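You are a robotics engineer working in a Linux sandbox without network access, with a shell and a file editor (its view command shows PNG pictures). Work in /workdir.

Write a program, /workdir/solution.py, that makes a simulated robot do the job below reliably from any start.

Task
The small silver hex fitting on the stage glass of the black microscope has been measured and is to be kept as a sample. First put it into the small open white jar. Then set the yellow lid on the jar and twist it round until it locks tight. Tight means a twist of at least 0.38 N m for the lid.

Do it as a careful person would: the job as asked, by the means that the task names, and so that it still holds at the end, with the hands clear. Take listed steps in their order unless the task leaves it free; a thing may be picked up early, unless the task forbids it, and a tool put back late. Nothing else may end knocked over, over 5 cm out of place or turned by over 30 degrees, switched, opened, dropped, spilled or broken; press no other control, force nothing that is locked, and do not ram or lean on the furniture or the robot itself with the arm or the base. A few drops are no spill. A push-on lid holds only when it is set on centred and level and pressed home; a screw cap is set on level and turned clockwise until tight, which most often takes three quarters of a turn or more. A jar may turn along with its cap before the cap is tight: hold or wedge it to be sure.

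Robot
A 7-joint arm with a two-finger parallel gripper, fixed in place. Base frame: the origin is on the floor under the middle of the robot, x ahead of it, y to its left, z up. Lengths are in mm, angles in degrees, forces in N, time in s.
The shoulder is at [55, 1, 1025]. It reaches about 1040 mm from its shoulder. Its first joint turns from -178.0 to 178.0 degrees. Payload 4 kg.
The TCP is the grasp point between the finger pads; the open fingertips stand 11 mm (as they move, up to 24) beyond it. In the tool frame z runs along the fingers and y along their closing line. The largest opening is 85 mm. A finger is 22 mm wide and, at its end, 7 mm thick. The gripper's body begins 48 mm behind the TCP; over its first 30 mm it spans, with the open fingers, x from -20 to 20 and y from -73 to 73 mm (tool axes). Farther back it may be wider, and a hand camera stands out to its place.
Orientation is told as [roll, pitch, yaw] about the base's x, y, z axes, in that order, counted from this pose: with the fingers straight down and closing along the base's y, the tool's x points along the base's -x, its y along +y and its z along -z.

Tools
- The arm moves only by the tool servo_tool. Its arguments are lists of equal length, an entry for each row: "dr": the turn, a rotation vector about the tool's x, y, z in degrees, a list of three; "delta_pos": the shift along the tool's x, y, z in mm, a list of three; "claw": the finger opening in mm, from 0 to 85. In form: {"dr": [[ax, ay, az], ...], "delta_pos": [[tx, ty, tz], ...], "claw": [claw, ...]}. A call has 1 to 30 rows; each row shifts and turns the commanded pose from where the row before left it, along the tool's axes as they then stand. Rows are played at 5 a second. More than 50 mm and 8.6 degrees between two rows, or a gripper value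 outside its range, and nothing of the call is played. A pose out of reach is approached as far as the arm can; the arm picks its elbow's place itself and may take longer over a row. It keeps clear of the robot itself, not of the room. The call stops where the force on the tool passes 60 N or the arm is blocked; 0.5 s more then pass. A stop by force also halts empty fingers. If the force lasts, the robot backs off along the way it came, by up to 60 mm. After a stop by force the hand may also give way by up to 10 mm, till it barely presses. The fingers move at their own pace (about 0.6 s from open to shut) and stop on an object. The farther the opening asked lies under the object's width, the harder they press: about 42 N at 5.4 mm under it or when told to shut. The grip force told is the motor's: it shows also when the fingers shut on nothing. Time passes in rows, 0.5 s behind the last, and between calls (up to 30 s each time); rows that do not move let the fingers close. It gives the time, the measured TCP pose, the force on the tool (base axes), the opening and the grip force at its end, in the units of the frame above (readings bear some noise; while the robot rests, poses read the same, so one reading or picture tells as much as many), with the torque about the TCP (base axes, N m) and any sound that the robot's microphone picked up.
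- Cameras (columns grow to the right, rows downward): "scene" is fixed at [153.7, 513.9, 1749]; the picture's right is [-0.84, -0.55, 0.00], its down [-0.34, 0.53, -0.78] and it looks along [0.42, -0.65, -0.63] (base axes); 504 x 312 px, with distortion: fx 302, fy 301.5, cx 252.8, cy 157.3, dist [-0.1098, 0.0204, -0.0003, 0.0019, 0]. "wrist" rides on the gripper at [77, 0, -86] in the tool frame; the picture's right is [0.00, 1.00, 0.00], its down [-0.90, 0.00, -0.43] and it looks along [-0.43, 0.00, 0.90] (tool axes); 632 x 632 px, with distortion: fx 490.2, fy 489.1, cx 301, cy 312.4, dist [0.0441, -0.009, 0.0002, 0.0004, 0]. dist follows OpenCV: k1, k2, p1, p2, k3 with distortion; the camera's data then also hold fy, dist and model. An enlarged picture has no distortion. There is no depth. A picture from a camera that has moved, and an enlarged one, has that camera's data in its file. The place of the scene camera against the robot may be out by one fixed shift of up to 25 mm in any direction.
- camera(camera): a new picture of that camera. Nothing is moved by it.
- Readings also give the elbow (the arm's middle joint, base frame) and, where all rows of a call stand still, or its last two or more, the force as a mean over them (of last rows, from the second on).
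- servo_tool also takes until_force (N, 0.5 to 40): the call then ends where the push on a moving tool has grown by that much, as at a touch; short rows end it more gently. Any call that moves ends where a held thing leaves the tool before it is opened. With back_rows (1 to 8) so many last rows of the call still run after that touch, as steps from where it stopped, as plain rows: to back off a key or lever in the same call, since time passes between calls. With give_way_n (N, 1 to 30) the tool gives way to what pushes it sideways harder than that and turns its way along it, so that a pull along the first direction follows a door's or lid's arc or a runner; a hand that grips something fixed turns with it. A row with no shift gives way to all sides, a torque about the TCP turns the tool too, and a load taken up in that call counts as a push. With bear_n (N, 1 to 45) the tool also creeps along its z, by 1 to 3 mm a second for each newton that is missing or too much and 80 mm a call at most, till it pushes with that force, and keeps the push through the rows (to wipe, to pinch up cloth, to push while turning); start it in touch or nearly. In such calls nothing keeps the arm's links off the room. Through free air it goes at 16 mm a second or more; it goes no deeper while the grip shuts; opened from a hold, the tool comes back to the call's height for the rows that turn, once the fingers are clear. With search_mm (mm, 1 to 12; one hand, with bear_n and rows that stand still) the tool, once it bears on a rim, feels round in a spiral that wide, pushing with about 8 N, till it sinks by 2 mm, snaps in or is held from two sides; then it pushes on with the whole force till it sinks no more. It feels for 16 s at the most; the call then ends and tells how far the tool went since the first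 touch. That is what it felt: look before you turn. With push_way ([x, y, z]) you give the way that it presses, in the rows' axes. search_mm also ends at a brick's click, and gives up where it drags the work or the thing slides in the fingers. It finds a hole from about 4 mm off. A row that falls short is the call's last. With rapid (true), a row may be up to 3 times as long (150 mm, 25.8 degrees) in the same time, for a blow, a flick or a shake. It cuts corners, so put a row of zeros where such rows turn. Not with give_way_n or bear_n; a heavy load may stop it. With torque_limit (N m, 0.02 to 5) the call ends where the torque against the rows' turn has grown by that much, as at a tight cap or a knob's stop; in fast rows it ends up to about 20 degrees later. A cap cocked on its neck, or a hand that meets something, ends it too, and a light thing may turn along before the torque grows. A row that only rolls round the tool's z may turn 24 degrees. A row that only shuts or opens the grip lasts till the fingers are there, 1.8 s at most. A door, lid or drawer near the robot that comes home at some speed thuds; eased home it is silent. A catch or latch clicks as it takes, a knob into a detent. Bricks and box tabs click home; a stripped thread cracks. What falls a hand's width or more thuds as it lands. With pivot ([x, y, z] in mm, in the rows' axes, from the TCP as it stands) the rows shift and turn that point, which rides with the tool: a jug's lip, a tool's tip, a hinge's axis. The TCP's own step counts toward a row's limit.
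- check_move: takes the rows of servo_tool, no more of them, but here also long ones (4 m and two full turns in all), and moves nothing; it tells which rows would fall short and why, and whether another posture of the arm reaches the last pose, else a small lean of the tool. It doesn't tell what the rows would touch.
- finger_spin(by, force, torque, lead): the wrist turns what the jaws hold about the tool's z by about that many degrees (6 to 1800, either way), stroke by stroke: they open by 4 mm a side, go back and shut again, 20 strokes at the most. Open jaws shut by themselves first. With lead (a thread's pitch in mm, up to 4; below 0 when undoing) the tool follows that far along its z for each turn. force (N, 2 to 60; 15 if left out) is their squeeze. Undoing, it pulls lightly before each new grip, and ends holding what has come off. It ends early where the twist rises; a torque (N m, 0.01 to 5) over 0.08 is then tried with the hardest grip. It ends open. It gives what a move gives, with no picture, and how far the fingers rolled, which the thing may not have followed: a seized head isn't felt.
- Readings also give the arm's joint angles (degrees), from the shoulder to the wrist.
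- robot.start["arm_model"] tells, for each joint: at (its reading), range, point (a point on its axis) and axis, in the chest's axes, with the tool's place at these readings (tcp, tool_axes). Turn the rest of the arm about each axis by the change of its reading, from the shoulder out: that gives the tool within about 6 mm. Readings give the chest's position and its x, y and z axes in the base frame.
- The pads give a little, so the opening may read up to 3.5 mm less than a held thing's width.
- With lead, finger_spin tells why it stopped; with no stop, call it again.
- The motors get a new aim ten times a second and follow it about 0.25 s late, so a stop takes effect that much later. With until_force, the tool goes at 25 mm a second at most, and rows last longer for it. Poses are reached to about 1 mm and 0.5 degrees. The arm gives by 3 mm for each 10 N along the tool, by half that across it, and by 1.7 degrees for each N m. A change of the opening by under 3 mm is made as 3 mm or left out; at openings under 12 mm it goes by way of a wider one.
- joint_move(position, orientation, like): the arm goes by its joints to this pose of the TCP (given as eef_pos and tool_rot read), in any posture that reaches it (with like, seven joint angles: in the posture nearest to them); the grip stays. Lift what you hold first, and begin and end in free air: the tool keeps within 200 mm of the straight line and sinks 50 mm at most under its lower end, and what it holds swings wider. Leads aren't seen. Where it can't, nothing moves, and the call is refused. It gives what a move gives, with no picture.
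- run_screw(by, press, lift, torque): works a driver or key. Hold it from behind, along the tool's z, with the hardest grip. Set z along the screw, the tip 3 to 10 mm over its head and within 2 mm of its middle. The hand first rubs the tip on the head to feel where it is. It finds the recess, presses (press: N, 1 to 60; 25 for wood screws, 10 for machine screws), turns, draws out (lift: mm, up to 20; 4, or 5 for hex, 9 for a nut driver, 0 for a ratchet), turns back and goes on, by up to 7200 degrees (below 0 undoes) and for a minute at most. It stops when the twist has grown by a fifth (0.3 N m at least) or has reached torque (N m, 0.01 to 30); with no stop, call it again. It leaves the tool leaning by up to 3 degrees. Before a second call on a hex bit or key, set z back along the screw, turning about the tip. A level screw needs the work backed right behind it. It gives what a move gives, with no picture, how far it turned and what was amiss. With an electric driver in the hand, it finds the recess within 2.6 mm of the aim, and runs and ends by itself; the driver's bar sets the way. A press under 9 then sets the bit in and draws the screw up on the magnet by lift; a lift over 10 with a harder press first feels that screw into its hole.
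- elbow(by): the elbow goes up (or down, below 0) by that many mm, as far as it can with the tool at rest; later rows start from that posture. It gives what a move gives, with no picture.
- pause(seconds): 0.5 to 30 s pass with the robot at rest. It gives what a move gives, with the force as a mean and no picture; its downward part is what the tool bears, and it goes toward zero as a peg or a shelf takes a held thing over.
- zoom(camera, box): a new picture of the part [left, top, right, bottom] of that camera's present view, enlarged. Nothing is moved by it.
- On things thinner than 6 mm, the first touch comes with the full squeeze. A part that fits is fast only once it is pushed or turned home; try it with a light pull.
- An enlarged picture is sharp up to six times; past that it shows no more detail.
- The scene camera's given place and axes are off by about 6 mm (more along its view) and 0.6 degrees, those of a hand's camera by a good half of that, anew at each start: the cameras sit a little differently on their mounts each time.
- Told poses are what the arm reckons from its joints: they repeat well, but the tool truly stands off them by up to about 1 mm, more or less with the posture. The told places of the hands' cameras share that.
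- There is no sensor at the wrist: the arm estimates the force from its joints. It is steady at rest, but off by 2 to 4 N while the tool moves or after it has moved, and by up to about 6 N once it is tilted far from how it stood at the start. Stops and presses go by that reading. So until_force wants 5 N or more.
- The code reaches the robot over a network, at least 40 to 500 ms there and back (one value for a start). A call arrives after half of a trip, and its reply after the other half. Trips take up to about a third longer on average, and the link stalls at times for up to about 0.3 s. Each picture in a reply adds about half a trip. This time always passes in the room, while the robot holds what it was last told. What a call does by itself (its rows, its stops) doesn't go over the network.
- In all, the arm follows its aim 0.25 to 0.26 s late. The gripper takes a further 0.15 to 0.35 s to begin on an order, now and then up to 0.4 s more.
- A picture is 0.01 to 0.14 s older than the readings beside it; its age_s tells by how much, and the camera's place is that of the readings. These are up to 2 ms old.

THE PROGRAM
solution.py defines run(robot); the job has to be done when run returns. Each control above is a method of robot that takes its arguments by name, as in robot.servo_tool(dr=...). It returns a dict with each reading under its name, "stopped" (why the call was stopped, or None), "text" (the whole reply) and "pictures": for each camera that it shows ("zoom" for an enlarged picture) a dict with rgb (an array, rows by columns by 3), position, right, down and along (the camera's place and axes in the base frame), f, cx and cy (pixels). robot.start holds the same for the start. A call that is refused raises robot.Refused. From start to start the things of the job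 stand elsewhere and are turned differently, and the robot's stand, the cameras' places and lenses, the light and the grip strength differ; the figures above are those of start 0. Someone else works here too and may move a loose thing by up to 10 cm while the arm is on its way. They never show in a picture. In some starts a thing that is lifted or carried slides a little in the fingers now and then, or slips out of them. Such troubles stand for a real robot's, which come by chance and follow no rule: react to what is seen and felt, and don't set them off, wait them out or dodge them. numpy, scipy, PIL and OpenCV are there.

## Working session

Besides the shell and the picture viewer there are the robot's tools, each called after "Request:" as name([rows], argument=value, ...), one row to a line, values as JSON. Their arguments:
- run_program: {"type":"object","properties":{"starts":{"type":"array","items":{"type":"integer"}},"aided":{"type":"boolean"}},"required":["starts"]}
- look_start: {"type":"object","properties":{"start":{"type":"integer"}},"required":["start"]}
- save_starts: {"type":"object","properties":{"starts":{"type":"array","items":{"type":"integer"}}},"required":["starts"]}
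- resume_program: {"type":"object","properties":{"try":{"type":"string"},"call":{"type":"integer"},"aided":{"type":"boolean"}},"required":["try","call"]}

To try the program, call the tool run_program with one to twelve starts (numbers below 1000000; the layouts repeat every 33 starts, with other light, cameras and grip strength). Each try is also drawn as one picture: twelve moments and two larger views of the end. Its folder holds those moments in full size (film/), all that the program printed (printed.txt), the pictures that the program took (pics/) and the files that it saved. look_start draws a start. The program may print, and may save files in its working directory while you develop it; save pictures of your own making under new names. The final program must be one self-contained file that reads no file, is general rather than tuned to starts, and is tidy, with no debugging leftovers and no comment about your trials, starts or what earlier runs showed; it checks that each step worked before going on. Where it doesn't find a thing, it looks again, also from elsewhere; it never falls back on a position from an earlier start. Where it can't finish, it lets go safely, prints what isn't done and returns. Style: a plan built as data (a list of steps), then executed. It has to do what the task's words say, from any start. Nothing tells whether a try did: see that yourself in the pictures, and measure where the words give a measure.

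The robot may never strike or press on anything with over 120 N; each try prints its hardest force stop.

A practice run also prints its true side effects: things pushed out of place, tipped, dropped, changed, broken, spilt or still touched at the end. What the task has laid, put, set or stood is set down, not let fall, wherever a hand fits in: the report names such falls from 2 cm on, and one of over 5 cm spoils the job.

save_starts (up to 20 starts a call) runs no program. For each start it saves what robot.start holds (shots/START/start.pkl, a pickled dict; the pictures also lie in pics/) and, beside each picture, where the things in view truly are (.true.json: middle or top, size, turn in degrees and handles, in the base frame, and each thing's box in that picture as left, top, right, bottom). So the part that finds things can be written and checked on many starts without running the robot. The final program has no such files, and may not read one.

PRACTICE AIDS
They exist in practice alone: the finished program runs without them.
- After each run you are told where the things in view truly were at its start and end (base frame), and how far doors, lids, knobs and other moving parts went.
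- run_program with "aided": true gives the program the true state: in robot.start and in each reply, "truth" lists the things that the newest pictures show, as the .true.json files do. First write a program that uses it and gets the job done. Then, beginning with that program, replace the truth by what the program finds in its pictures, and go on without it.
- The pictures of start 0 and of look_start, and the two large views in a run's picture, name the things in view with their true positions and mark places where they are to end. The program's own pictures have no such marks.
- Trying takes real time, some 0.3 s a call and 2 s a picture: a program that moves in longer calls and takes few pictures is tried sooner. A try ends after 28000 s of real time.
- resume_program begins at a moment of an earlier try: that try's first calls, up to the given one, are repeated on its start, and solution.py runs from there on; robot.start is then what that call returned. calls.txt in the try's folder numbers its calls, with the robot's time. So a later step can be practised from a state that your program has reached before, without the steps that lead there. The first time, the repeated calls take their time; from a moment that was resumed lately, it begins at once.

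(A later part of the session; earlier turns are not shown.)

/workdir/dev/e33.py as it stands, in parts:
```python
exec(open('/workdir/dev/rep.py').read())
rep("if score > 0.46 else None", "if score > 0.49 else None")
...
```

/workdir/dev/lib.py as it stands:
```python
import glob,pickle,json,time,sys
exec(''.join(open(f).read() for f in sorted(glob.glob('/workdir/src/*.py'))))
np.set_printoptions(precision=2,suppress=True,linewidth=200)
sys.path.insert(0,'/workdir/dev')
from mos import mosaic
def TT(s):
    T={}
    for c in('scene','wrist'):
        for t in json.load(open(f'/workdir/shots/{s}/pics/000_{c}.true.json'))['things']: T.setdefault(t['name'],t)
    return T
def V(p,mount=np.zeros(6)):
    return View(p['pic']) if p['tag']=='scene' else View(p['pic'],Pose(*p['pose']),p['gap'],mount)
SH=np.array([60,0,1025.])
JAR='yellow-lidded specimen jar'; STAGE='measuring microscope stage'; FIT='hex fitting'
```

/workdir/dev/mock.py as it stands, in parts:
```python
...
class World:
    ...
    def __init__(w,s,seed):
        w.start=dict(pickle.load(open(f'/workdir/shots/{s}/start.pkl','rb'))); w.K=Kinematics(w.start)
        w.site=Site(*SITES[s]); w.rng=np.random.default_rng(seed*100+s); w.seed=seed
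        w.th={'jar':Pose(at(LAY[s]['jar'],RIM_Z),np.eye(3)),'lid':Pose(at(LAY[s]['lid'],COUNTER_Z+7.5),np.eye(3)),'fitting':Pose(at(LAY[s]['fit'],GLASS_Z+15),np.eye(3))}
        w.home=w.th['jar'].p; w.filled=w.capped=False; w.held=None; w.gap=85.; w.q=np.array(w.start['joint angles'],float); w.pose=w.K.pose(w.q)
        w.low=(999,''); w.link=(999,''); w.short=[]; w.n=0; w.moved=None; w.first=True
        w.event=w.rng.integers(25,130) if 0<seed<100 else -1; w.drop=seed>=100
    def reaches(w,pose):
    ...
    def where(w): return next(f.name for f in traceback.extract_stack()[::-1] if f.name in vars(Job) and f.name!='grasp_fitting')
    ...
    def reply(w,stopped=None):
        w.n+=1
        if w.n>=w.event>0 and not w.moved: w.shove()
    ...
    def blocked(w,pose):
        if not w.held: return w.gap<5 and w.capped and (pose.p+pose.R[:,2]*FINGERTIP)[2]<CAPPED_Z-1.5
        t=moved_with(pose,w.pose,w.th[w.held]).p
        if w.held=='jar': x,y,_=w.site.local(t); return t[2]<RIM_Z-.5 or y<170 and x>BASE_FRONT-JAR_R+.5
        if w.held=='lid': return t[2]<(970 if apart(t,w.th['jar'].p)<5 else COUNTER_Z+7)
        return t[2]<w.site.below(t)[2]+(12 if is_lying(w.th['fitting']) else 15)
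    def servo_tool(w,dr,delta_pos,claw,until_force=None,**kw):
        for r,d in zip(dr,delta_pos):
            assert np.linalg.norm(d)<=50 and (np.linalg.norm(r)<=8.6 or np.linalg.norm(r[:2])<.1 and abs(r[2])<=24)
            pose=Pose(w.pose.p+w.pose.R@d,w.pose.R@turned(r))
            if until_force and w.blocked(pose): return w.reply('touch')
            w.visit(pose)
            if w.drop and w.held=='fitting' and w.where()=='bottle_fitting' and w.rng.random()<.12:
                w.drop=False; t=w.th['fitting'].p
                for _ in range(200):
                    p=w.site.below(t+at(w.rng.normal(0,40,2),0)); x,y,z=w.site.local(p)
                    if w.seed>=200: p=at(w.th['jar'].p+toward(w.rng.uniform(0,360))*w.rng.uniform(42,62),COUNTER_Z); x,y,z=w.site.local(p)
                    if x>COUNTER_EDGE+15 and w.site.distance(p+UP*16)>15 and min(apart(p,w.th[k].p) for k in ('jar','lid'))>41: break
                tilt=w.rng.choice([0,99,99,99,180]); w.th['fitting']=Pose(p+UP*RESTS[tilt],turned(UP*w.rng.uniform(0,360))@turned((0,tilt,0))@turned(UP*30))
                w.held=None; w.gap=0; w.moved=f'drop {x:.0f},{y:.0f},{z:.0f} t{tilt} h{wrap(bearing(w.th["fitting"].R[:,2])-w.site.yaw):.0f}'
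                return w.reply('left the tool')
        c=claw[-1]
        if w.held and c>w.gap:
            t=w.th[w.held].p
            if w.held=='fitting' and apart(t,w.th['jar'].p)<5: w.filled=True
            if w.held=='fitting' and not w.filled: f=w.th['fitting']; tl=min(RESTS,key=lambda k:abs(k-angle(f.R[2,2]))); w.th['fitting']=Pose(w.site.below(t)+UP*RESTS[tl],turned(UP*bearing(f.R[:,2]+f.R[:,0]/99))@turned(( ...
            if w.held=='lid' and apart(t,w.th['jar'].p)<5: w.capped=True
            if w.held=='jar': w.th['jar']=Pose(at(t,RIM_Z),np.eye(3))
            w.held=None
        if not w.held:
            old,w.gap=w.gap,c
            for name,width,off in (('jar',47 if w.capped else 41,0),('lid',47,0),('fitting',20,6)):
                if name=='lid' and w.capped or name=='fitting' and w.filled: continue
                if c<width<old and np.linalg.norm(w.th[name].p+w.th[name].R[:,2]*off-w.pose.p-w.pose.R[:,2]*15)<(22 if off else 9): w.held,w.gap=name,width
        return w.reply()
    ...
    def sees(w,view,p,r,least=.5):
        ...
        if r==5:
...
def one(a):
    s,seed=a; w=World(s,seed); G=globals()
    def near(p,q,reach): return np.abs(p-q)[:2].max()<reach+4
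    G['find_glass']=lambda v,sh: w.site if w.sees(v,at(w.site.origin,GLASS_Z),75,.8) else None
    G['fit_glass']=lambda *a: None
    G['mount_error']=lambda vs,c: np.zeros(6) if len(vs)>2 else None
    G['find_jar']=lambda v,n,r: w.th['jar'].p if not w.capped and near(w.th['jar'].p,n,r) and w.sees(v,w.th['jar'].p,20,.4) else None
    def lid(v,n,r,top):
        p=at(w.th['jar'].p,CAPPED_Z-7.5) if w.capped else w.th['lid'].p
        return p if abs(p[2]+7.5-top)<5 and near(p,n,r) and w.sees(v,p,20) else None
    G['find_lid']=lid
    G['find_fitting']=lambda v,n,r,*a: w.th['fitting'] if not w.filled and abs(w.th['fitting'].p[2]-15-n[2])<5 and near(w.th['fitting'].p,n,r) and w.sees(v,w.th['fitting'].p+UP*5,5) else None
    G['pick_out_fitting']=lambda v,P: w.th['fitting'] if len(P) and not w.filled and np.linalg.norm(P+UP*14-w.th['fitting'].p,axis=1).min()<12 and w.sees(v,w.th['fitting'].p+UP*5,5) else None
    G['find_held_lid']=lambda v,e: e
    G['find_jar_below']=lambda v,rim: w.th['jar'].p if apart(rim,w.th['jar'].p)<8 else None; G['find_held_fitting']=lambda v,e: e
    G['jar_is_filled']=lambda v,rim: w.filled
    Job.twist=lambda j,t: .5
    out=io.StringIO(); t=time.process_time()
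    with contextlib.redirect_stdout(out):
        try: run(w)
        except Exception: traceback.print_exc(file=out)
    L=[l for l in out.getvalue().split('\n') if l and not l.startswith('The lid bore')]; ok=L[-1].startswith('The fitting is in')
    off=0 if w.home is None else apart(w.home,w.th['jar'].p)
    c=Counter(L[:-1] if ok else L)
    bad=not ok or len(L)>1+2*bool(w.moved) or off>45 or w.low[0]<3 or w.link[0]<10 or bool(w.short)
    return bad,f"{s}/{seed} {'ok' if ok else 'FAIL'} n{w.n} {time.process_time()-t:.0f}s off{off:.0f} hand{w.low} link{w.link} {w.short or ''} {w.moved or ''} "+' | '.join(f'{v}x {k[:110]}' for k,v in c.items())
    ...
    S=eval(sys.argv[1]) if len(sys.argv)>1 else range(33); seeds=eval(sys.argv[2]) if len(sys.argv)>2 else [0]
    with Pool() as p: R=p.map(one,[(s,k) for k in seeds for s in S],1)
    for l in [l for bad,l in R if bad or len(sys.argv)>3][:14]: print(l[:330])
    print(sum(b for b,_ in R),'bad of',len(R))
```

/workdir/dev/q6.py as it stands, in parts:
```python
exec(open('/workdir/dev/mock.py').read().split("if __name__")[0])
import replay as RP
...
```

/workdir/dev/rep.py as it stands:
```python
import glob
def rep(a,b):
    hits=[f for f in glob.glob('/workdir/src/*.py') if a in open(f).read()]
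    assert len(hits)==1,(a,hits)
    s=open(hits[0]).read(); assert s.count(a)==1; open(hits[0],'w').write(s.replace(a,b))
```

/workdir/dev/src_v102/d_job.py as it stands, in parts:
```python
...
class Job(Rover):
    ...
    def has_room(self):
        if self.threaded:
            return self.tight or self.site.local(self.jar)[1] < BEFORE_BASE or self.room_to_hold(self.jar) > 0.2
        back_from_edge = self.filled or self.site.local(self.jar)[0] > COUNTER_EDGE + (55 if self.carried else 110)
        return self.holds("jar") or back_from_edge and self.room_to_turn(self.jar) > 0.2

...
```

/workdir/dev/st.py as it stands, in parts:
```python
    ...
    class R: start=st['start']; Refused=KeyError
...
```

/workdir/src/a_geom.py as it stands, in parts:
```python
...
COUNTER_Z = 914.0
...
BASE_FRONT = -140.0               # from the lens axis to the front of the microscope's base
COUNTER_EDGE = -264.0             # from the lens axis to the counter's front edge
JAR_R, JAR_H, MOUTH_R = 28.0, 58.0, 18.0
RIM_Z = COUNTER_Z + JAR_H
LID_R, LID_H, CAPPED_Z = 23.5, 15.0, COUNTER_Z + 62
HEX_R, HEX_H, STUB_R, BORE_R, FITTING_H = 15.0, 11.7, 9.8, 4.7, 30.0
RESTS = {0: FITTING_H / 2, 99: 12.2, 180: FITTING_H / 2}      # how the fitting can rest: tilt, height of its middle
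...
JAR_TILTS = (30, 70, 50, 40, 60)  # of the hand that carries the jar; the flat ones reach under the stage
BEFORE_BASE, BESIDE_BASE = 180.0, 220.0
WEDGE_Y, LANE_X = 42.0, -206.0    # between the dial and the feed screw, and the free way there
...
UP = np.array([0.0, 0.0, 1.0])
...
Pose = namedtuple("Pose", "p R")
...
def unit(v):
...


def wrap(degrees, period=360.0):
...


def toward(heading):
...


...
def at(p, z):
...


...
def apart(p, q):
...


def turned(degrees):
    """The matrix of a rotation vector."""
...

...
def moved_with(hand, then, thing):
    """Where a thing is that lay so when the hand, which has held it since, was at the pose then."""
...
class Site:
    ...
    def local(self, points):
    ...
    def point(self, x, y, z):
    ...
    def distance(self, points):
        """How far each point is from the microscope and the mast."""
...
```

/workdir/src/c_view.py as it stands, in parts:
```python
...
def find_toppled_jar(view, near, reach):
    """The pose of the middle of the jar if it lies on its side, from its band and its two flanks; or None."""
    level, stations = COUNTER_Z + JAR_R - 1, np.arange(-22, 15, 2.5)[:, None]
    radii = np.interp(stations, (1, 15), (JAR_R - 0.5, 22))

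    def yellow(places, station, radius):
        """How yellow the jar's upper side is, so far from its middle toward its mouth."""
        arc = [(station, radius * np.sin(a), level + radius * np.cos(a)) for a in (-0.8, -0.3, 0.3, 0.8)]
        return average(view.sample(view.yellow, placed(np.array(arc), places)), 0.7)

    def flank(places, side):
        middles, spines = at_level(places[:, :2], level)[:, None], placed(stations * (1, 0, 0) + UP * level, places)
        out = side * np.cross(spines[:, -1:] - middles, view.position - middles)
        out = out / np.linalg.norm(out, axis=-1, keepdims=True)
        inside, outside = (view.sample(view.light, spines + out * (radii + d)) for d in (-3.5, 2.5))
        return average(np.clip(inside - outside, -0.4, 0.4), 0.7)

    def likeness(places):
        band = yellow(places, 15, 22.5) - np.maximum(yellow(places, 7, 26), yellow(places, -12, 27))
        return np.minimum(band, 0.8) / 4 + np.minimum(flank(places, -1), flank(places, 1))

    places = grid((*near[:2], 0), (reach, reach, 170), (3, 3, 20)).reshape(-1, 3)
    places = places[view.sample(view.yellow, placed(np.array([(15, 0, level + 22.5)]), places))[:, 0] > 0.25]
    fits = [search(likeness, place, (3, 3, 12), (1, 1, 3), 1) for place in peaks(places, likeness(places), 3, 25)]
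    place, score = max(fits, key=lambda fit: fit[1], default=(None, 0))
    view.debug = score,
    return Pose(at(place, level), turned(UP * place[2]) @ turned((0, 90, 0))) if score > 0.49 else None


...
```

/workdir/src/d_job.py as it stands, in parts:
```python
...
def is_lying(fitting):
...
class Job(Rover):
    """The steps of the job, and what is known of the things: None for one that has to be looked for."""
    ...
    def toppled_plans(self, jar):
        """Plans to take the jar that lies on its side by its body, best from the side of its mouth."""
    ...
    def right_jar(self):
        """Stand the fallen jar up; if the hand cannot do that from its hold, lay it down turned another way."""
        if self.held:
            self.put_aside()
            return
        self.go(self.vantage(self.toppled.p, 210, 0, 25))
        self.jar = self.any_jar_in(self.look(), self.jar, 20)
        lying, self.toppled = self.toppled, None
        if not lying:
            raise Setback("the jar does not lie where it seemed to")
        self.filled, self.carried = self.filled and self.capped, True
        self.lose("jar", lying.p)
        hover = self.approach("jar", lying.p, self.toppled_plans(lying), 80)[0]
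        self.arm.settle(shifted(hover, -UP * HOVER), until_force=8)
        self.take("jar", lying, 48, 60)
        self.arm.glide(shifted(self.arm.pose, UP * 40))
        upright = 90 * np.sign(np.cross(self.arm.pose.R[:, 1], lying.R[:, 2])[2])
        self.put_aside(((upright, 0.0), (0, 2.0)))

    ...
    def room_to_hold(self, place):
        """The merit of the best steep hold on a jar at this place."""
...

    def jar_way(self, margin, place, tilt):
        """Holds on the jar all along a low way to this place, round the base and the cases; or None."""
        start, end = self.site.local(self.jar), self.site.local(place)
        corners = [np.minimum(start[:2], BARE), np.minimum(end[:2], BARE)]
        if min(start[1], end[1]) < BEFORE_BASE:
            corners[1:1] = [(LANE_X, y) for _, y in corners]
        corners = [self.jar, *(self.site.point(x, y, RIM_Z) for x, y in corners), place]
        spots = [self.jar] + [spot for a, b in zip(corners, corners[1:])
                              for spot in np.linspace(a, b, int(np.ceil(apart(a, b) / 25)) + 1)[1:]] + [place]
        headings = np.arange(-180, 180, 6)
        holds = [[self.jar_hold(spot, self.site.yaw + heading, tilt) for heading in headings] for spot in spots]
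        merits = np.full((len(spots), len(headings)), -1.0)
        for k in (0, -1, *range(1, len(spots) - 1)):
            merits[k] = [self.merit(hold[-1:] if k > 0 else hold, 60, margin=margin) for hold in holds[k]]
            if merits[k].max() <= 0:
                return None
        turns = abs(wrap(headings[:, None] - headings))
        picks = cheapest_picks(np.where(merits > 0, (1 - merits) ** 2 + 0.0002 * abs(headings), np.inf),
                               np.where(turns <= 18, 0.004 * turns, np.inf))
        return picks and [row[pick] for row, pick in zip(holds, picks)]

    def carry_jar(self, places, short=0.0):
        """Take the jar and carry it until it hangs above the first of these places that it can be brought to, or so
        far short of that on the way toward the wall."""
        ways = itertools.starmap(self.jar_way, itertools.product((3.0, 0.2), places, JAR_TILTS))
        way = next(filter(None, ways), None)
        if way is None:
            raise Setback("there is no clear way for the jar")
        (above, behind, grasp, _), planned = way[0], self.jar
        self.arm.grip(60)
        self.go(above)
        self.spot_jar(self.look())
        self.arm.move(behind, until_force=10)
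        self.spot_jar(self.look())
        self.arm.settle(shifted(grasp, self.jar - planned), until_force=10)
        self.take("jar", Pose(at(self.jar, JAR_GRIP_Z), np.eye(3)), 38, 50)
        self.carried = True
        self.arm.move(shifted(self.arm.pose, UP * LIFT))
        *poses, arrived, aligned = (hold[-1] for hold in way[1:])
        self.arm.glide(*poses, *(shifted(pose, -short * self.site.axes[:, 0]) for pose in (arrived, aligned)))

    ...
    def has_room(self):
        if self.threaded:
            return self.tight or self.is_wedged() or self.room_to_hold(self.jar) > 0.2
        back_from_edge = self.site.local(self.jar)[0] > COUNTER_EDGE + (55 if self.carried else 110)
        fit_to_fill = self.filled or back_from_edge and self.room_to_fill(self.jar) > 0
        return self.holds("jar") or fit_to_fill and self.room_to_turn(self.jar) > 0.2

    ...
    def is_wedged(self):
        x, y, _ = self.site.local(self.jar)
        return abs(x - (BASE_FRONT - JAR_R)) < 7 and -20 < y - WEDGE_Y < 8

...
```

Request:
resume_program(try="102_start299", call=42, aided=true)

```text
start 299: the program ran to its end; ended at 230 s after 54 calls; force stops 0; side effects: none; picture: runs/103_start299/film.png
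truly, at the start (base frame, mm): hex fitting middle [328.0, -718.0, 1155.0], turned -107.0 degrees; yellow-lidded specimen jar middle [424.0, -482.0, 943.0], turned 18.0 degrees
truly, at the end (base frame, mm): hex fitting middle [328.0, -718.0, 1155.0], turned -107.0 degrees; yellow-lidded specimen jar middle [465.0, -425.0, 943.0], turned -75.0 degrees; lid middle [569.0, -328.0, 921.0], turned -135.0 degrees; measuring microscope cross slide middle [381.0, -735.0, 1062.0], slid to 0.0 (shut -20.0, open 20.0); measuring microscope stage middle [381.0, -736.0, 1114.0], slid to 0.0 (shut -20.0, open 20.0); measuring microscope front feed screw middle [220.0, -662.0, 1062.0], turned to 0.0 degrees (shut -3600.0, open 3600.0); instrument case middle [759.0, -632.0, 944.0], turned -135.0 degrees; micrometer case middle [781.0, -257.0, 926.0], turned -135.0 degrees
truly, parts that move: third counter unit shallow drawer slides from 0 (shut) to 394 (open) mm: 0 at the start, 0 to 0 on the way, 0 at the end; measuring microscope cross slide slides from -20 (shut) to 20 (open) mm: 0 at the start, 0 to 0 on the way, 0 at the end; measuring microscope stage slides from -20 (shut) to 20 (open) mm: 0 at the start, 0 to 0 on the way, 0 at the end; measuring microscope front feed screw turns from -3600 (shut) to 3600 (open) degrees: 0 at the start, 0 to 0 on the way, 0 at the end; measuring microscope head slides from 0 (shut) to 40 (open) mm: 10 at the start, 10 to 10 on the way, 10 at the end; measuring microscope lamp dial turns from 0 (shut) to 180 (open) degrees: 180 at the start, 180 to 180 on the way, 180 at the end
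```

```bash
cd /workdir; python dev/final.py; grep -n "STEP find the jar" -A45 runs/103_start299/log.txt | cut -c1-190 | head -70
```

```text
1729 lines
42:STEP find the jar call 25
43-26 t159 joint swing<swing_to<go [ 572.5 -348.8 1072.5] h-60.7 t25.1 r-0.2 F [-0.8 -0.7  0.9] Tz 0.04 g 85.2 0.1 q [-27  28   1  71  14  61 -37] 
44-27 t160 servo rest<seek<locate_jar [ 572.3 -349.  1073. ] h-60.7 t25.1 r-0.2 F [-0.9 -0.7  0.9] Tz 0.05 g 85.2 0.1 q [-27  27   1  71  14  61 -37] 
45-28 PIC 8 seek<locate_jar<action | fit[328, -718, 1155]y-107t0 jar[521, -518, 940]y3t103 lid[569, -328, 921]y-135t0
46-    find_jar None [0.22] 0.4s
47-    find_toppled_jar None [0.38] 0.2s
48-29 t163 joint swing<swing_to<go [ 714.9 -205.1 1072.5] h-27.7 t24.8 r0.1 F [-1.1  0.2  0.4] Tz -0.07 g 85.2 0.0 q [-15  36   1  57   6  64 -14] 
49-30 t164 servo rest<seek<locate_jar [ 714.6 -205.5 1073. ] h-27.8 t24.9 r0.0 F [-1.4  0.1  0.4] Tz -0.07 g 85.2 0.1 q [-15  36   1  57   6  63 -14] 
50-31 PIC 9 seek<locate_jar<action | fit[328, -718, 1155]y-107t0 jar[521, -518, 940]y3t103 lid[569, -328, 921]y-135t0
51-    find_jar None [0.18] 0.4s
52-    find_toppled_jar None [0.0] 0.1s
53-32 t168 joint swing<swing_to<go [ 466.5 -451.3 1075.8] h-73.1 t15.0 r-0.2 F [ 0.3  0.8 -0.7] Tz -0.03 g 85.2 0.1 q [-44  32   1  60   6  75 -29] 
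54-33 t169 servo rest<seek<locate_jar [ 466.5 -451.2 1075.9] h-73.1 t15.0 r-0.1 F [ 0.4  0.7 -0.7] Tz -0.02 g 85.2 0.0 q [-44  32   1  60   6  75 -29] 
55-34 PIC 10 seek<locate_jar<action | fit[328, -718, 1155]y-107t0 jar[521, -518, 940]y3t103 lid[569, -328, 921]y-135t0
56-    find_jar None [0.16] 0.5s
57-    find_toppled_jar (array([ 522.2, -518.6,  941. ]), 'axis', array([-8. , 56.7])) [0.56] 0.2s
58-STEP stand the jar up call 34
59-35 t172 joint swing<swing_to<go [ 525.8 -457.2 1103.9] h-93.3 t24.9 r-0.1 F [ 0.6  0.  -0.3] Tz -0.15 g 85.2 0.0 q [-35  38   0  46  21  82 -59] 
60-36 t174 joint swing<swing_to<go [ 524.1 -487.4 1040.3] h-93.3 t24.9 r-0.1 F [ 1.3 -0.6  1.2] Tz -0.27 g 85.2 0.0 q [-37  41   0  52  21  73 -60] 
61-37 t175 servo rest<right_jar<action [ 524.1 -487.3 1040.2] h-93.2 t24.9 r-0.1 F [ 1.4 -0.8  0.9] Tz -0.27 g 85.2 0.0 q [-37  41   0  52  21  73 -60] 
62-38 PIC 11 right_jar<action | fit[328, -718, 1155]y-107t0 jar[521, -518, 940]y3t103 lid[569, -328, 921]y-135t0
63-    find_jar None [0.21] 0.1s
64-    find_toppled_jar (array([ 520.6, -519.6,  941. ]), 'axis', array([-9. , 56.6])) [0.6] 0.1s
65-39 t177 servo grip<approach<right_jar [ 524.1 -487.3 1040.1] h-93.2 t24.9 r-0.1 F [ 1.4 -0.8  0.9] Tz -0.27 g 80.4 0.0 q [-37  41   0  52  21  73 -60] 
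66-40 t181 joint swing<swing_to<go [ 502.  -375.7 1070.1] h-40.5 t9.9 r0.1 F [ 0.8 -1.9  0.5] Tz -0.21 g 80.4 0.1 q [-40  30   0  62   0  78   0] 
67-41 t188 joint swing<swing_to<go [ 515.4 -485.5  998.3] h99.0 t35.1 r0.2 F [-0.6  0.   0.4] Tz 0.0 g 80.4 0.0 q [-37  34  -1  78  35  46 115] 
68-42 t191 servo move<settle<right_jar [ 519.5 -517.2  952.7] h98.9 t35.1 r-0.4 F [ 0.8 -0.2  0.8] Tz -0.17 g 80.1 0.2 q [-38  40   0  76  36  42 115] 
69-43 t193 servo grip<take<right_jar [ 519.6 -517.2  953.6] h98.9 t35.1 r-0.3 F [0.3 0.  0.8] Tz -0.16 g 54.9 29.7 q [-38  40   0  76  36  42 115] 
70-44 t194 servo move<glide<right_jar [ 519.7 -517.7  993.2] h98.9 t35.1 r-0.3 F [ 0.6 -1.   0.4] Tz -0.19 g 54.9 30.3 q [-39  38  -2  73  34  48 119] 
71-45 t201 servo move<go<put_aside [ 454.2 -425.4 1016.3] h-1.0 t55.0 r-0.3 F [0.3 0.1 2.8] Tz -0.16 g 54.9 29.3 q [-85  30 -19 100 -63  47 112] 
72-46 t208 servo feel<let_go<put_aside [ 453.7 -425.1  958.5] h-0.9 t55.0 r-0.3 F [-0.9  1.4  2.8] Tz -0.22 g 54.9 29.1 q [-86  36 -21 104 -68  42 124] 
73-47 t211 servo feel<let_go<put_aside [ 453.4 -425.3  943.2] h-1.0 t55.4 r-0.2 F [-1.2  0.4  4.1] Tz -0.2 g 54.0 27.8 q [-86  38 -22 105 -70  41 127] stopped in row 11: the force on the too
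74-48 t212 servo grip<release<let_go [ 453.6 -425.3  943.2] h-0.8 t55.3 r-0.7 F [-0.6  0.6  2.7] Tz -0.19 g 69.9 0.0 q [-86  38 -21 104 -70  41 126] 
75-49 t215 servo back_off<let_go<put_aside [ 413.  -425.2  981.9] h-1.0 t55.3 r-0.6 F [0.4 0.  1.9] Tz -0.03 g 70.5 0.1 q [-90  33 -19 105 -65  48 122] 
76:STEP find the jar call 49
77-50 t216 servo grip<seek<locate_jar [ 412.7 -424.   981.9] h-0.9 t54.8 r-0.6 F [ 0.3 -0.2  2. ] Tz -0.02 g 85.2 0.0 q [-90  32 -19 105 -64  48 121] 
78-51 t221 joint swing<swing_to<go [ 502.2 -375.6 1069.8] h19.7 t10.2 r-0.2 F [ 0.3  0.3 -0.5] Tz -0.3 g 85.2 0.1 q [-45  35   1  54 -10  87  66] 
79-52 t228 joint swing<swing_to<go [ 467.2 -422.4 1076.2] h-111.3 t14.9 r-0.1 F [ 1.8  0.2 -0.2] Tz -0.16 g 85.2 0.0 q [-39  35   0  53  14  87 -73] 
80-53 t230 servo rest<seek<locate_jar [ 466.9 -422.6 1075.7] h-111.3 t14.9 r0.0 F [ 1.4  0.4 -0.1] Tz -0.17 g 85.2 0.0 q [-39  35   0  53  14  87 -73] 
81-54 PIC 12 seek<locate_jar<action | fit[328, -718, 1155]y-107t0 jar[465, -425, 943]y-75t0 lid[569, -328, 921]y-135t0
82-    find_jar [ 465.1 -425.5  972. ] [0.79] 0.4s
83-The fitting is in the jar and the lid is tight.
```

View /workdir/runs/103_start299/film.png

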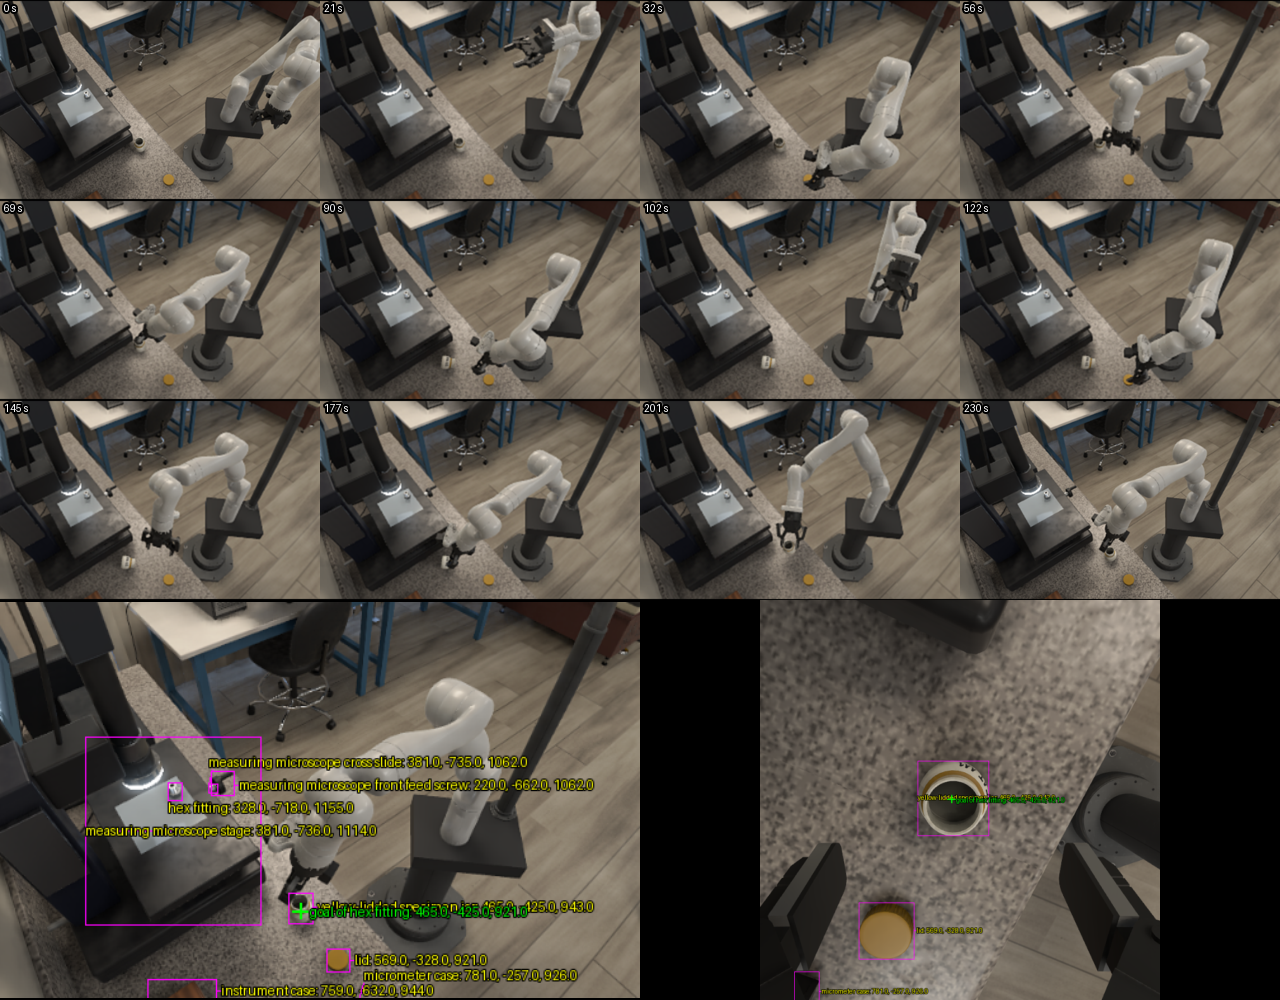

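```bash
cd /workdir; cat > dev/e34.py <<'E'
exec(open('/workdir/dev/rep.py').read())
rep("    return Pose(at(place, level), turned(UP * place[2]) @ turned((0, 90, 0))) if score > 0.49 else None",
    "    return Pose(at(place, level), turned(UP * place[2]) @ turned((0, JAR_REST, 0))) if score > 0.49 else None")
rep("RIM_Z = COUNTER_Z + JAR_H\n", "RIM_Z = COUNTER_Z + JAR_H\nJAR_REST = 96.0                   # about the tilt of the jar when it lies on its side\n")
rep("upright = 90 * np.sign(", "upright = JAR_REST * np.sign(")
p='/workdir/dev/mock.py'; s=open(p).read()
s=s.replace("w.drop=seed>=100","w.drop=100<=seed<300; w.topple=300<=seed<400; w.drift=seed>=400; w.lying=False")
s=s.replace("        if w.held=='jar': x,y,_=","        if w.held=='jar' and w.lying: return t[2]<COUNTER_Z+(27 if is_lying(moved_with(pose,w.pose,w.th['jar'])) else 29)\n        if w.held=='jar': x,y,_=")
s=s.replace("            if w.drop and w.held=='fitting'","""            if w.topple and w.held=='jar' and w.where()=='carry_jar' and w.rng.random()<.03:
                for _ in range(200):
                    h=w.rng.uniform(0,360); p=at(w.th['jar'].p+toward(h)*45,COUNTER_Z+27); x,y,z=w.site.local(p)
                    if x>COUNTER_EDGE+25 and w.site.distance(p+toward(h)*np.array([[-20],[0],[20]])).min()>28 and (w.capped or apart(p,w.th['lid'].p)>60): break
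                w.topple=False; w.lying=True; w.th['jar']=Pose(p,turned(UP*h)@turned((0,96,0))); w.held=None; w.gap=0; w.moved=f'topple {x:.0f},{y:.0f} h{wrap(h-w.site.yaw):.0f}'
                return w.reply('left the tool')
            if w.drop and w.held=='fitting'""")
s=s.replace("            if w.held=='jar': w.th['jar']=Pose(at(t,RIM_Z),np.eye(3))","""            if w.held=='jar' and is_lying(w.th['jar']): w.th['jar']=Pose(at(t,COUNTER_Z+27),w.th['jar'].R)
            elif w.held=='jar': assert w.th['jar'].R[2,2]>.95; w.lying=False; w.th['jar']=Pose(at(t,RIM_Z),np.eye(3))""")
s=s.replace("(('jar',47 if w.capped else 41,0),","(('jar',55 if w.lying else 47 if w.capped else 41,-6*w.lying),")
s=s.replace("w.th['jar'].p if not w.capped and near(","w.th['jar'].p if not w.capped and not w.lying and near(")
s=s.replace("        return p if abs(p[2]+7.5-top)<5 and","        return p if not (w.capped and w.lying) and abs(p[2]+7.5-top)<5 and")
s=s.replace("    Job.twist=lambda j,t: .5\n","""    G['find_toppled_jar']=lambda v,n,r: w.th['jar'] if w.lying and near(w.th['jar'].p,n,r) and w.sees(v,w.th['jar'].p+UP*10,28,.8) else None
    def twist(j,t):
        if w.drift and j.firm_twists==(seed%2)*2:
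            w.drift=False; x,y=BASE_FRONT-JAR_R+w.rng.uniform(-2,4),w.rng.choice([18,21,21,53]); j.jar=w.site.point(x,y,RIM_Z); w.th['jar']=Pose(j.jar,np.eye(3)); w.moved=f'drift {x:.0f},{y}'
        return .5
    Job.twist=twist
""")
open(p,'w').write(s)
E
python dev/e34.py; python dev/final.py; timeout 570 python dev/mock.py "range(33)" "[300,400]"
```

```text
1730 lines
```

```bash
cd /workdir; python - <<'E'
p='/workdir/dev/mock.py'; s=open(p).read()
a=s.index("    with Pool() as p: R=p.map")
s=s[:a]+'''    R=[]
    with Pool() as p:
        for bad,l in p.imap_unordered(one,[(s,k) for s in S for k in seeds]):
            R.append(bad)
            if bad or len(sys.argv)>3: print(l[:400],flush=True)
    print(sum(R),'bad of',len(R))
'''
open(p,'w').write(s)
E
export OMP_NUM_THREADS=1 OPENBLAS_NUM_THREADS=1; timeout 150 python dev/mock.py "[0,3,7,12]" "[300,400,401]" all
```

```text
0/300 FAIL n145 19s off185 hand(11, 'take') link(62, 'find_microscope')  topple -209,160 h-94 1x wedge the jar: the arm did not get there (left the tool) | 12x stand the jar up: there is no room for the hand | 1x Not done: find the jar; find the lid; stand the jar up; make room round the jar; find the fitting; shift the f
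0/400 ok n167 24s off0 hand(2, 'carry_jar') link(62, 'find_microscope')  drift -166,18 
0/401 ok n132 15s off0 hand(4, 'carry_jar') link(62, 'find_microscope')  drift -170,53 
3/300 ok n166 18s off0 hand(9, 'lower_jar') link(32, 'set_jar_down')  topple -162,274 h-9 1x wedge the jar: the arm did not get there (left the tool)
```

```bash
cd /workdir; export OMP_NUM_THREADS=1 OPENBLAS_NUM_THREADS=1; cat > dev/q8.py <<'E'
exec(open('/workdir/dev/mock.py').read().split("if __name__")[0])
_jw = Job.jar_way
def jw(j, margin, place, tilt):
    t = time.process_time(); r = _jw(j, margin, place, tilt)
    print(j.site.local(j.jar)[:2].round(), margin, j.site.local(place)[:2].round(), tilt, bool(r), f'{time.process_time()-t:.1f}', file=sys.stderr, flush=True); return r
Job.jar_way = jw
print(one((int(sys.argv[1]), int(sys.argv[2]))))
E
(timeout 40 python dev/q8.py 3 400 2>&1 | head -50 | cut -c1-100 > /tmp/a.txt) & timeout 40 python dev/q8.py 3 401 2>&1 | head -50 | cut -c1-100 > /tmp/b.txt; wait; paste /tmp/a.txt /tmp/b.txt
```

```text
[-114.  329.] 3.0 [-168.   42.] 30 True 1.7	[-114.  329.] 3.0 [-168.   42.] 30 True 1.6
[-165.   21.] 3.0 [-65. 335.] 30 False 0.3	[-167.   21.] 3.0 [-114.  329.] 30 False 0.3
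[-165.   21.] 3.0 [-65. 335.] 70 False 0.2	[-167.   21.] 3.0 [-114.  329.] 70 False 0.2
[-165.   21.] 3.0 [-65. 335.] 50 False 0.3	[-167.   21.] 3.0 [-114.  329.] 50 False 0.2
[-165.   21.] 3.0 [-65. 335.] 40 False 0.3	[-167.   21.] 3.0 [-114.  329.] 40 False 0.3
[-165.   21.] 3.0 [-65. 335.] 60 False 0.2	[-167.   21.] 3.0 [-114.  329.] 60 False 0.2
[-165.   21.] 3.0 [-90. 360.] 30 False 0.3	[-167.   21.] 3.0 [-114.  339.] 30 False 0.3
[-165.   21.] 3.0 [-90. 360.] 70 False 0.2	[-167.   21.] 3.0 [-114.  339.] 70 False 0.2
[-165.   21.] 3.0 [-90. 360.] 50 False 0.3	[-167.   21.] 3.0 [-114.  339.] 50 False 0.2
[-165.   21.] 3.0 [-90. 360.] 40 False 0.3	[-167.   21.] 3.0 [-114.  339.] 40 False 0.3
[-165.   21.] 3.0 [-90. 360.] 60 False 0.2	[-167.   21.] 3.0 [-114.  339.] 60 False 0.1
[-165.   21.] 3.0 [-90. 385.] 30 False 0.3	[-167.   21.] 3.0 [-114.  349.] 30 False 0.2
[-165.   21.] 3.0 [-90. 385.] 70 False 0.2	[-167.   21.] 3.0 [-114.  349.] 70 False 0.1
[-165.   21.] 3.0 [-90. 385.] 50 False 0.3	[-167.   21.] 3.0 [-114.  349.] 50 False 0.2
[-165.   21.] 3.0 [-90. 385.] 40 False 0.3	[-167.   21.] 3.0 [-114.  349.] 40 False 0.2
[-165.   21.] 3.0 [-90. 385.] 60 False 0.2	[-167.   21.] 3.0 [-114.  349.] 60 False 0.2
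[-165.   21.] 3.0 [-90. 410.] 30 False 0.3	[-167.   21.] 3.0 [-114.  359.] 30 False 0.2
[-165.   21.] 3.0 [-90. 410.] 70 False 0.2	[-167.   21.] 3.0 [-114.  359.] 70 False 0.1
[-165.   21.] 3.0 [-90. 410.] 50 False 0.3	[-167.   21.] 3.0 [-114.  359.] 50 False 0.2
[-165.   21.] 3.0 [-90. 410.] 40 False 0.3	[-167.   21.] 3.0 [-114.  359.] 40 False 0.3
[-165.   21.] 3.0 [-90. 410.] 60 False 0.3	[-167.   21.] 3.0 [-114.  359.] 60 False 0.2
[-165.   21.] 0.2 [-65. 335.] 30 False 0.3	[-167.   21.] 3.0 [-114.  369.] 30 False 0.3
[-165.   21.] 0.2 [-65. 335.] 70 False 0.2	[-167.   21.] 3.0 [-114.  369.] 70 False 0.2
[-165.   21.] 0.2 [-65. 335.] 50 False 0.2	[-167.   21.] 3.0 [-114.  369.] 50 False 0.2
[-165.   21.] 0.2 [-65. 335.] 40 False 0.3	[-167.   21.] 3.0 [-114.  369.] 40 False 0.3
[-165.   21.] 0.2 [-65. 335.] 60 False 0.2	[-167.   21.] 3.0 [-114.  369.] 60 False 0.2
[-165.   21.] 0.2 [-90. 360.] 30 False 0.3	[-167.   21.] 3.0 [-114.  379.] 30 False 0.3
[-165.   21.] 0.2 [-90. 360.] 70 False 0.2	[-167.   21.] 3.0 [-114.  379.] 70 False 0.2
[-165.   21.] 0.2 [-90. 360.] 50 False 0.3	[-167.   21.] 3.0 [-114.  379.] 50 False 0.3
[-165.   21.] 0.2 [-90. 360.] 40 False 0.3	[-167.   21.] 3.0 [-114.  379.] 40 False 0.3
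[-165.   21.] 0.2 [-90. 360.] 60 False 0.2	[-167.   21.] 3.0 [-114.  379.] 60 False 0.2
[-165.   21.] 0.2 [-90. 385.] 30 False 0.3	[-167.   21.] 3.0 [-114.  389.] 30 False 0.3
[-165.   21.] 0.2 [-90. 385.] 70 False 0.2	[-167.   21.] 3.0 [-114.  389.] 70 False 0.2
[-165.   21.] 0.2 [-90. 385.] 50 False 0.3	[-167.   21.] 3.0 [-114.  389.] 50 False 0.2
[-165.   21.] 0.2 [-90. 385.] 40 False 0.3	[-167.   21.] 3.0 [-114.  389.] 40 False 0.3
[-165.   21.] 0.2 [-90. 385.] 60 False 0.2	[-167.   21.] 3.0 [-114.  389.] 60 False 0.2
[-165.   21.] 0.2 [-90. 410.] 30 False 0.3	[-167.   21.] 3.0 [-114.  399.] 30 False 0.3
[-165.   21.] 0.2 [-90. 410.] 70 False 0.2	[-167.   21.] 3.0 [-114.  399.] 70 False 0.2
[-165.   21.] 0.2 [-90. 410.] 50 False 0.3	[-167.   21.] 3.0 [-114.  399.] 50 False 0.2
[-165.   21.] 0.2 [-90. 410.] 40 False 0.3	[-167.   21.] 3.0 [-114.  399.] 40 False 0.3
[-165.   21.] 0.2 [-90. 410.] 60 False 0.3	[-167.   21.] 3.0 [-114.  399.] 60 False 0.2
[-165.   21.] 3.0 [-65. 335.] 30 False 0.3	[-167.   21.] 3.0 [-114.  409.] 30 False 0.3
[-165.   21.] 3.0 [-65. 335.] 70 False 0.2	[-167.   21.] 3.0 [-114.  409.] 70 False 0.2
[-165.   21.] 3.0 [-65. 335.] 50 False 0.3	[-167.   21.] 3.0 [-114.  409.] 50 False 0.2
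[-165.   21.] 3.0 [-65. 335.] 40 False 0.3	[-167.   21.] 3.0 [-114.  409.] 40 False 0.3
[-165.   21.] 3.0 [-65. 335.] 60 False 0.2	[-167.   21.] 3.0 [-114.  409.] 60 False 0.2
[-165.   21.] 3.0 [-90. 360.] 30 False 0.3	[-167.   21.] 3.0 [-114.  419.] 30 False 0.3
[-165.   21.] 3.0 [-90. 360.] 70 False 0.2	[-167.   21.] 3.0 [-114.  419.] 70 False 0.2
[-165.   21.] 3.0 [-90. 360.] 50 False 0.3	[-167.   21.] 3.0 [-114.  419.] 50 False 0.2
[-165.   21.] 3.0 [-90. 360.] 40 False 0.3	[-167.   21.] 3.0 [-114.  419.] 40 False 0.3
```

```bash
cd /workdir; export OMP_NUM_THREADS=1 OPENBLAS_NUM_THREADS=1; cat > dev/e35.py <<'E'
exec(open('/workdir/dev/rep.py').read())
rep('''    def jar_way(self, margin, place, tilt):
        """Holds on the jar all along a low way to this place, round the base and the cases; or None."""
        start, end = self.site.local(self.jar), self.site.local(place)
''', '''    def jar_way(self, place, cramped, tilt):
        """Holds on the jar all along a low way to this place, round the base and the cases; or None. Where it is
        cramped, the jar is taken a little off its middle, toward the free lane, and less room will do."""
        origin = self.jar + 6 * cramped * unit(self.site.point(LANE_X, WEDGE_Y, RIM_Z) - self.jar)
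        start, end, margin = self.site.local(origin), self.site.local(place), 1.0 if cramped else 3.0
''')
rep('''        corners = [self.jar, *(self.site.point(x, y, RIM_Z) for x, y in corners), place]
        spots = [self.jar] + [spot for a, b in zip(corners, corners[1:])
                              for spot in np.linspace(a, b, int(np.ceil(apart(a, b) / 25)) + 1)[1:]] + [place]
''', '''        corners = [origin, *(self.site.point(x, y, RIM_Z) for x, y in corners), place]
        spots = [origin] + [spot for a, b in zip(corners, corners[1:])
                            for spot in np.linspace(a, b, int(np.ceil(apart(a, b) / 25)) + 1)[1:]] + [place]
''')
rep("itertools.product((3.0, 0.2), places, JAR_TILTS)", "itertools.product(places, (False, True), JAR_TILTS)")
rep("            return self.tight or self.is_wedged() or self.room_to_hold(self.jar) > 0.2\n",
    "            return self.tight or self.site.local(self.jar)[1] < BEFORE_BASE or self.room_to_hold(self.jar) > 0.2\n")
rep("-20 < y - WEDGE_Y < 8", "-14 < y - WEDGE_Y < 10")
rep("self.toppled_plans(lying), 80)", "self.toppled_plans(lying), 72)")
E
python dev/e35.py; python dev/final.py; sed -i 's/w.rng.choice(\[18,21,21,53\])/w.rng.choice([15,18,24,55])/' dev/mock.py; timeout 200 python dev/mock.py "[3,7,12,31,0,1]" "[400,401,402]" all
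```

```text
1732 lines
3/400 ok n136 13s off0 hand(4, 'carry_jar') link(28, 'tighten_lid')  drift -165,24 
3/401 ok n119 13s off6 hand(3, 'take') link(32, 'set_jar_down')  drift -167,18 
7/400 ok n161 11s off0 hand(4, 'carry_jar') link(62, 'find_microscope')  drift -164,15 
7/401 ok n144 15s off6 hand(1, 'carry_jar') link(62, 'find_microscope')  drift -165,15 
3/402 FAIL n114 31s off6 hand(1, 'carry_jar') link(32, 'set_jar_down')  drift -165,15 11x wedge the jar: there is no clear way for the jar | 1x Not done: wedge the jar; twist the lid tight; put the jar back.
7/402 ok n161 17s off0 hand(5, 'take') link(62, 'find_microscope')  drift -167,55 
12/400 ok n179 20s off0 hand(0, 'carry_jar') link(60, 'take')  drift -167,15 
12/401 ok n163 19s off0 hand(5, 'carry_jar') link(60, 'take')  drift -165,15 
12/402 ok n180 21s off0 hand(4, 'carry_jar') link(60, 'take')  drift -165,15 
31/400 ok n151 17s off0 hand(3, 'carry_jar') link(55, 'tighten_lid')  drift -165,15 
31/401 ok n133 15s off0 hand(7, 'carry_jar') link(42, 'carry_jar')  drift -167,24 
31/402 ok n151 16s off0 hand(3, 'carry_jar') link(55, 'tighten_lid')  drift -165,55 
0/400 ok n149 18s off0 hand(2, 'carry_jar') link(62, 'find_microscope')  drift -166,15 
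0/401 ok n133 15s off0 hand(3, 'carry_jar') link(62, 'find_microscope')  drift -170,55 
0/402 ok n151 15s off0 hand(6, 'carry_jar') link(62, 'find_microscope')  drift -169,55 
1/400 ok n156 20s off2 hand(3, 'carry_jar') link(56, 'locate_fitting')  drift -169,18 
1/401 ok n137 16s off7 hand(2, 'take') link(56, 'locate_fitting')  drift -166,18 
1/402 ok n156 18s off2 hand(4, 'carry_jar') link(56, 'locate_fitting')  drift -165,18 
5 bad of 18
```

```bash
cd /workdir && wc -l solution.py && python -c "import ast;ast.parse(open('solution.py').read())" && cp solution.py dev/solution_v104.py && export OMP_NUM_THREADS=1; timeout 420 python dev/mock.py "range(33)" "[0]" 2>&1 | tail -40
```

```text
1732 solution.py
0 bad of 33
```

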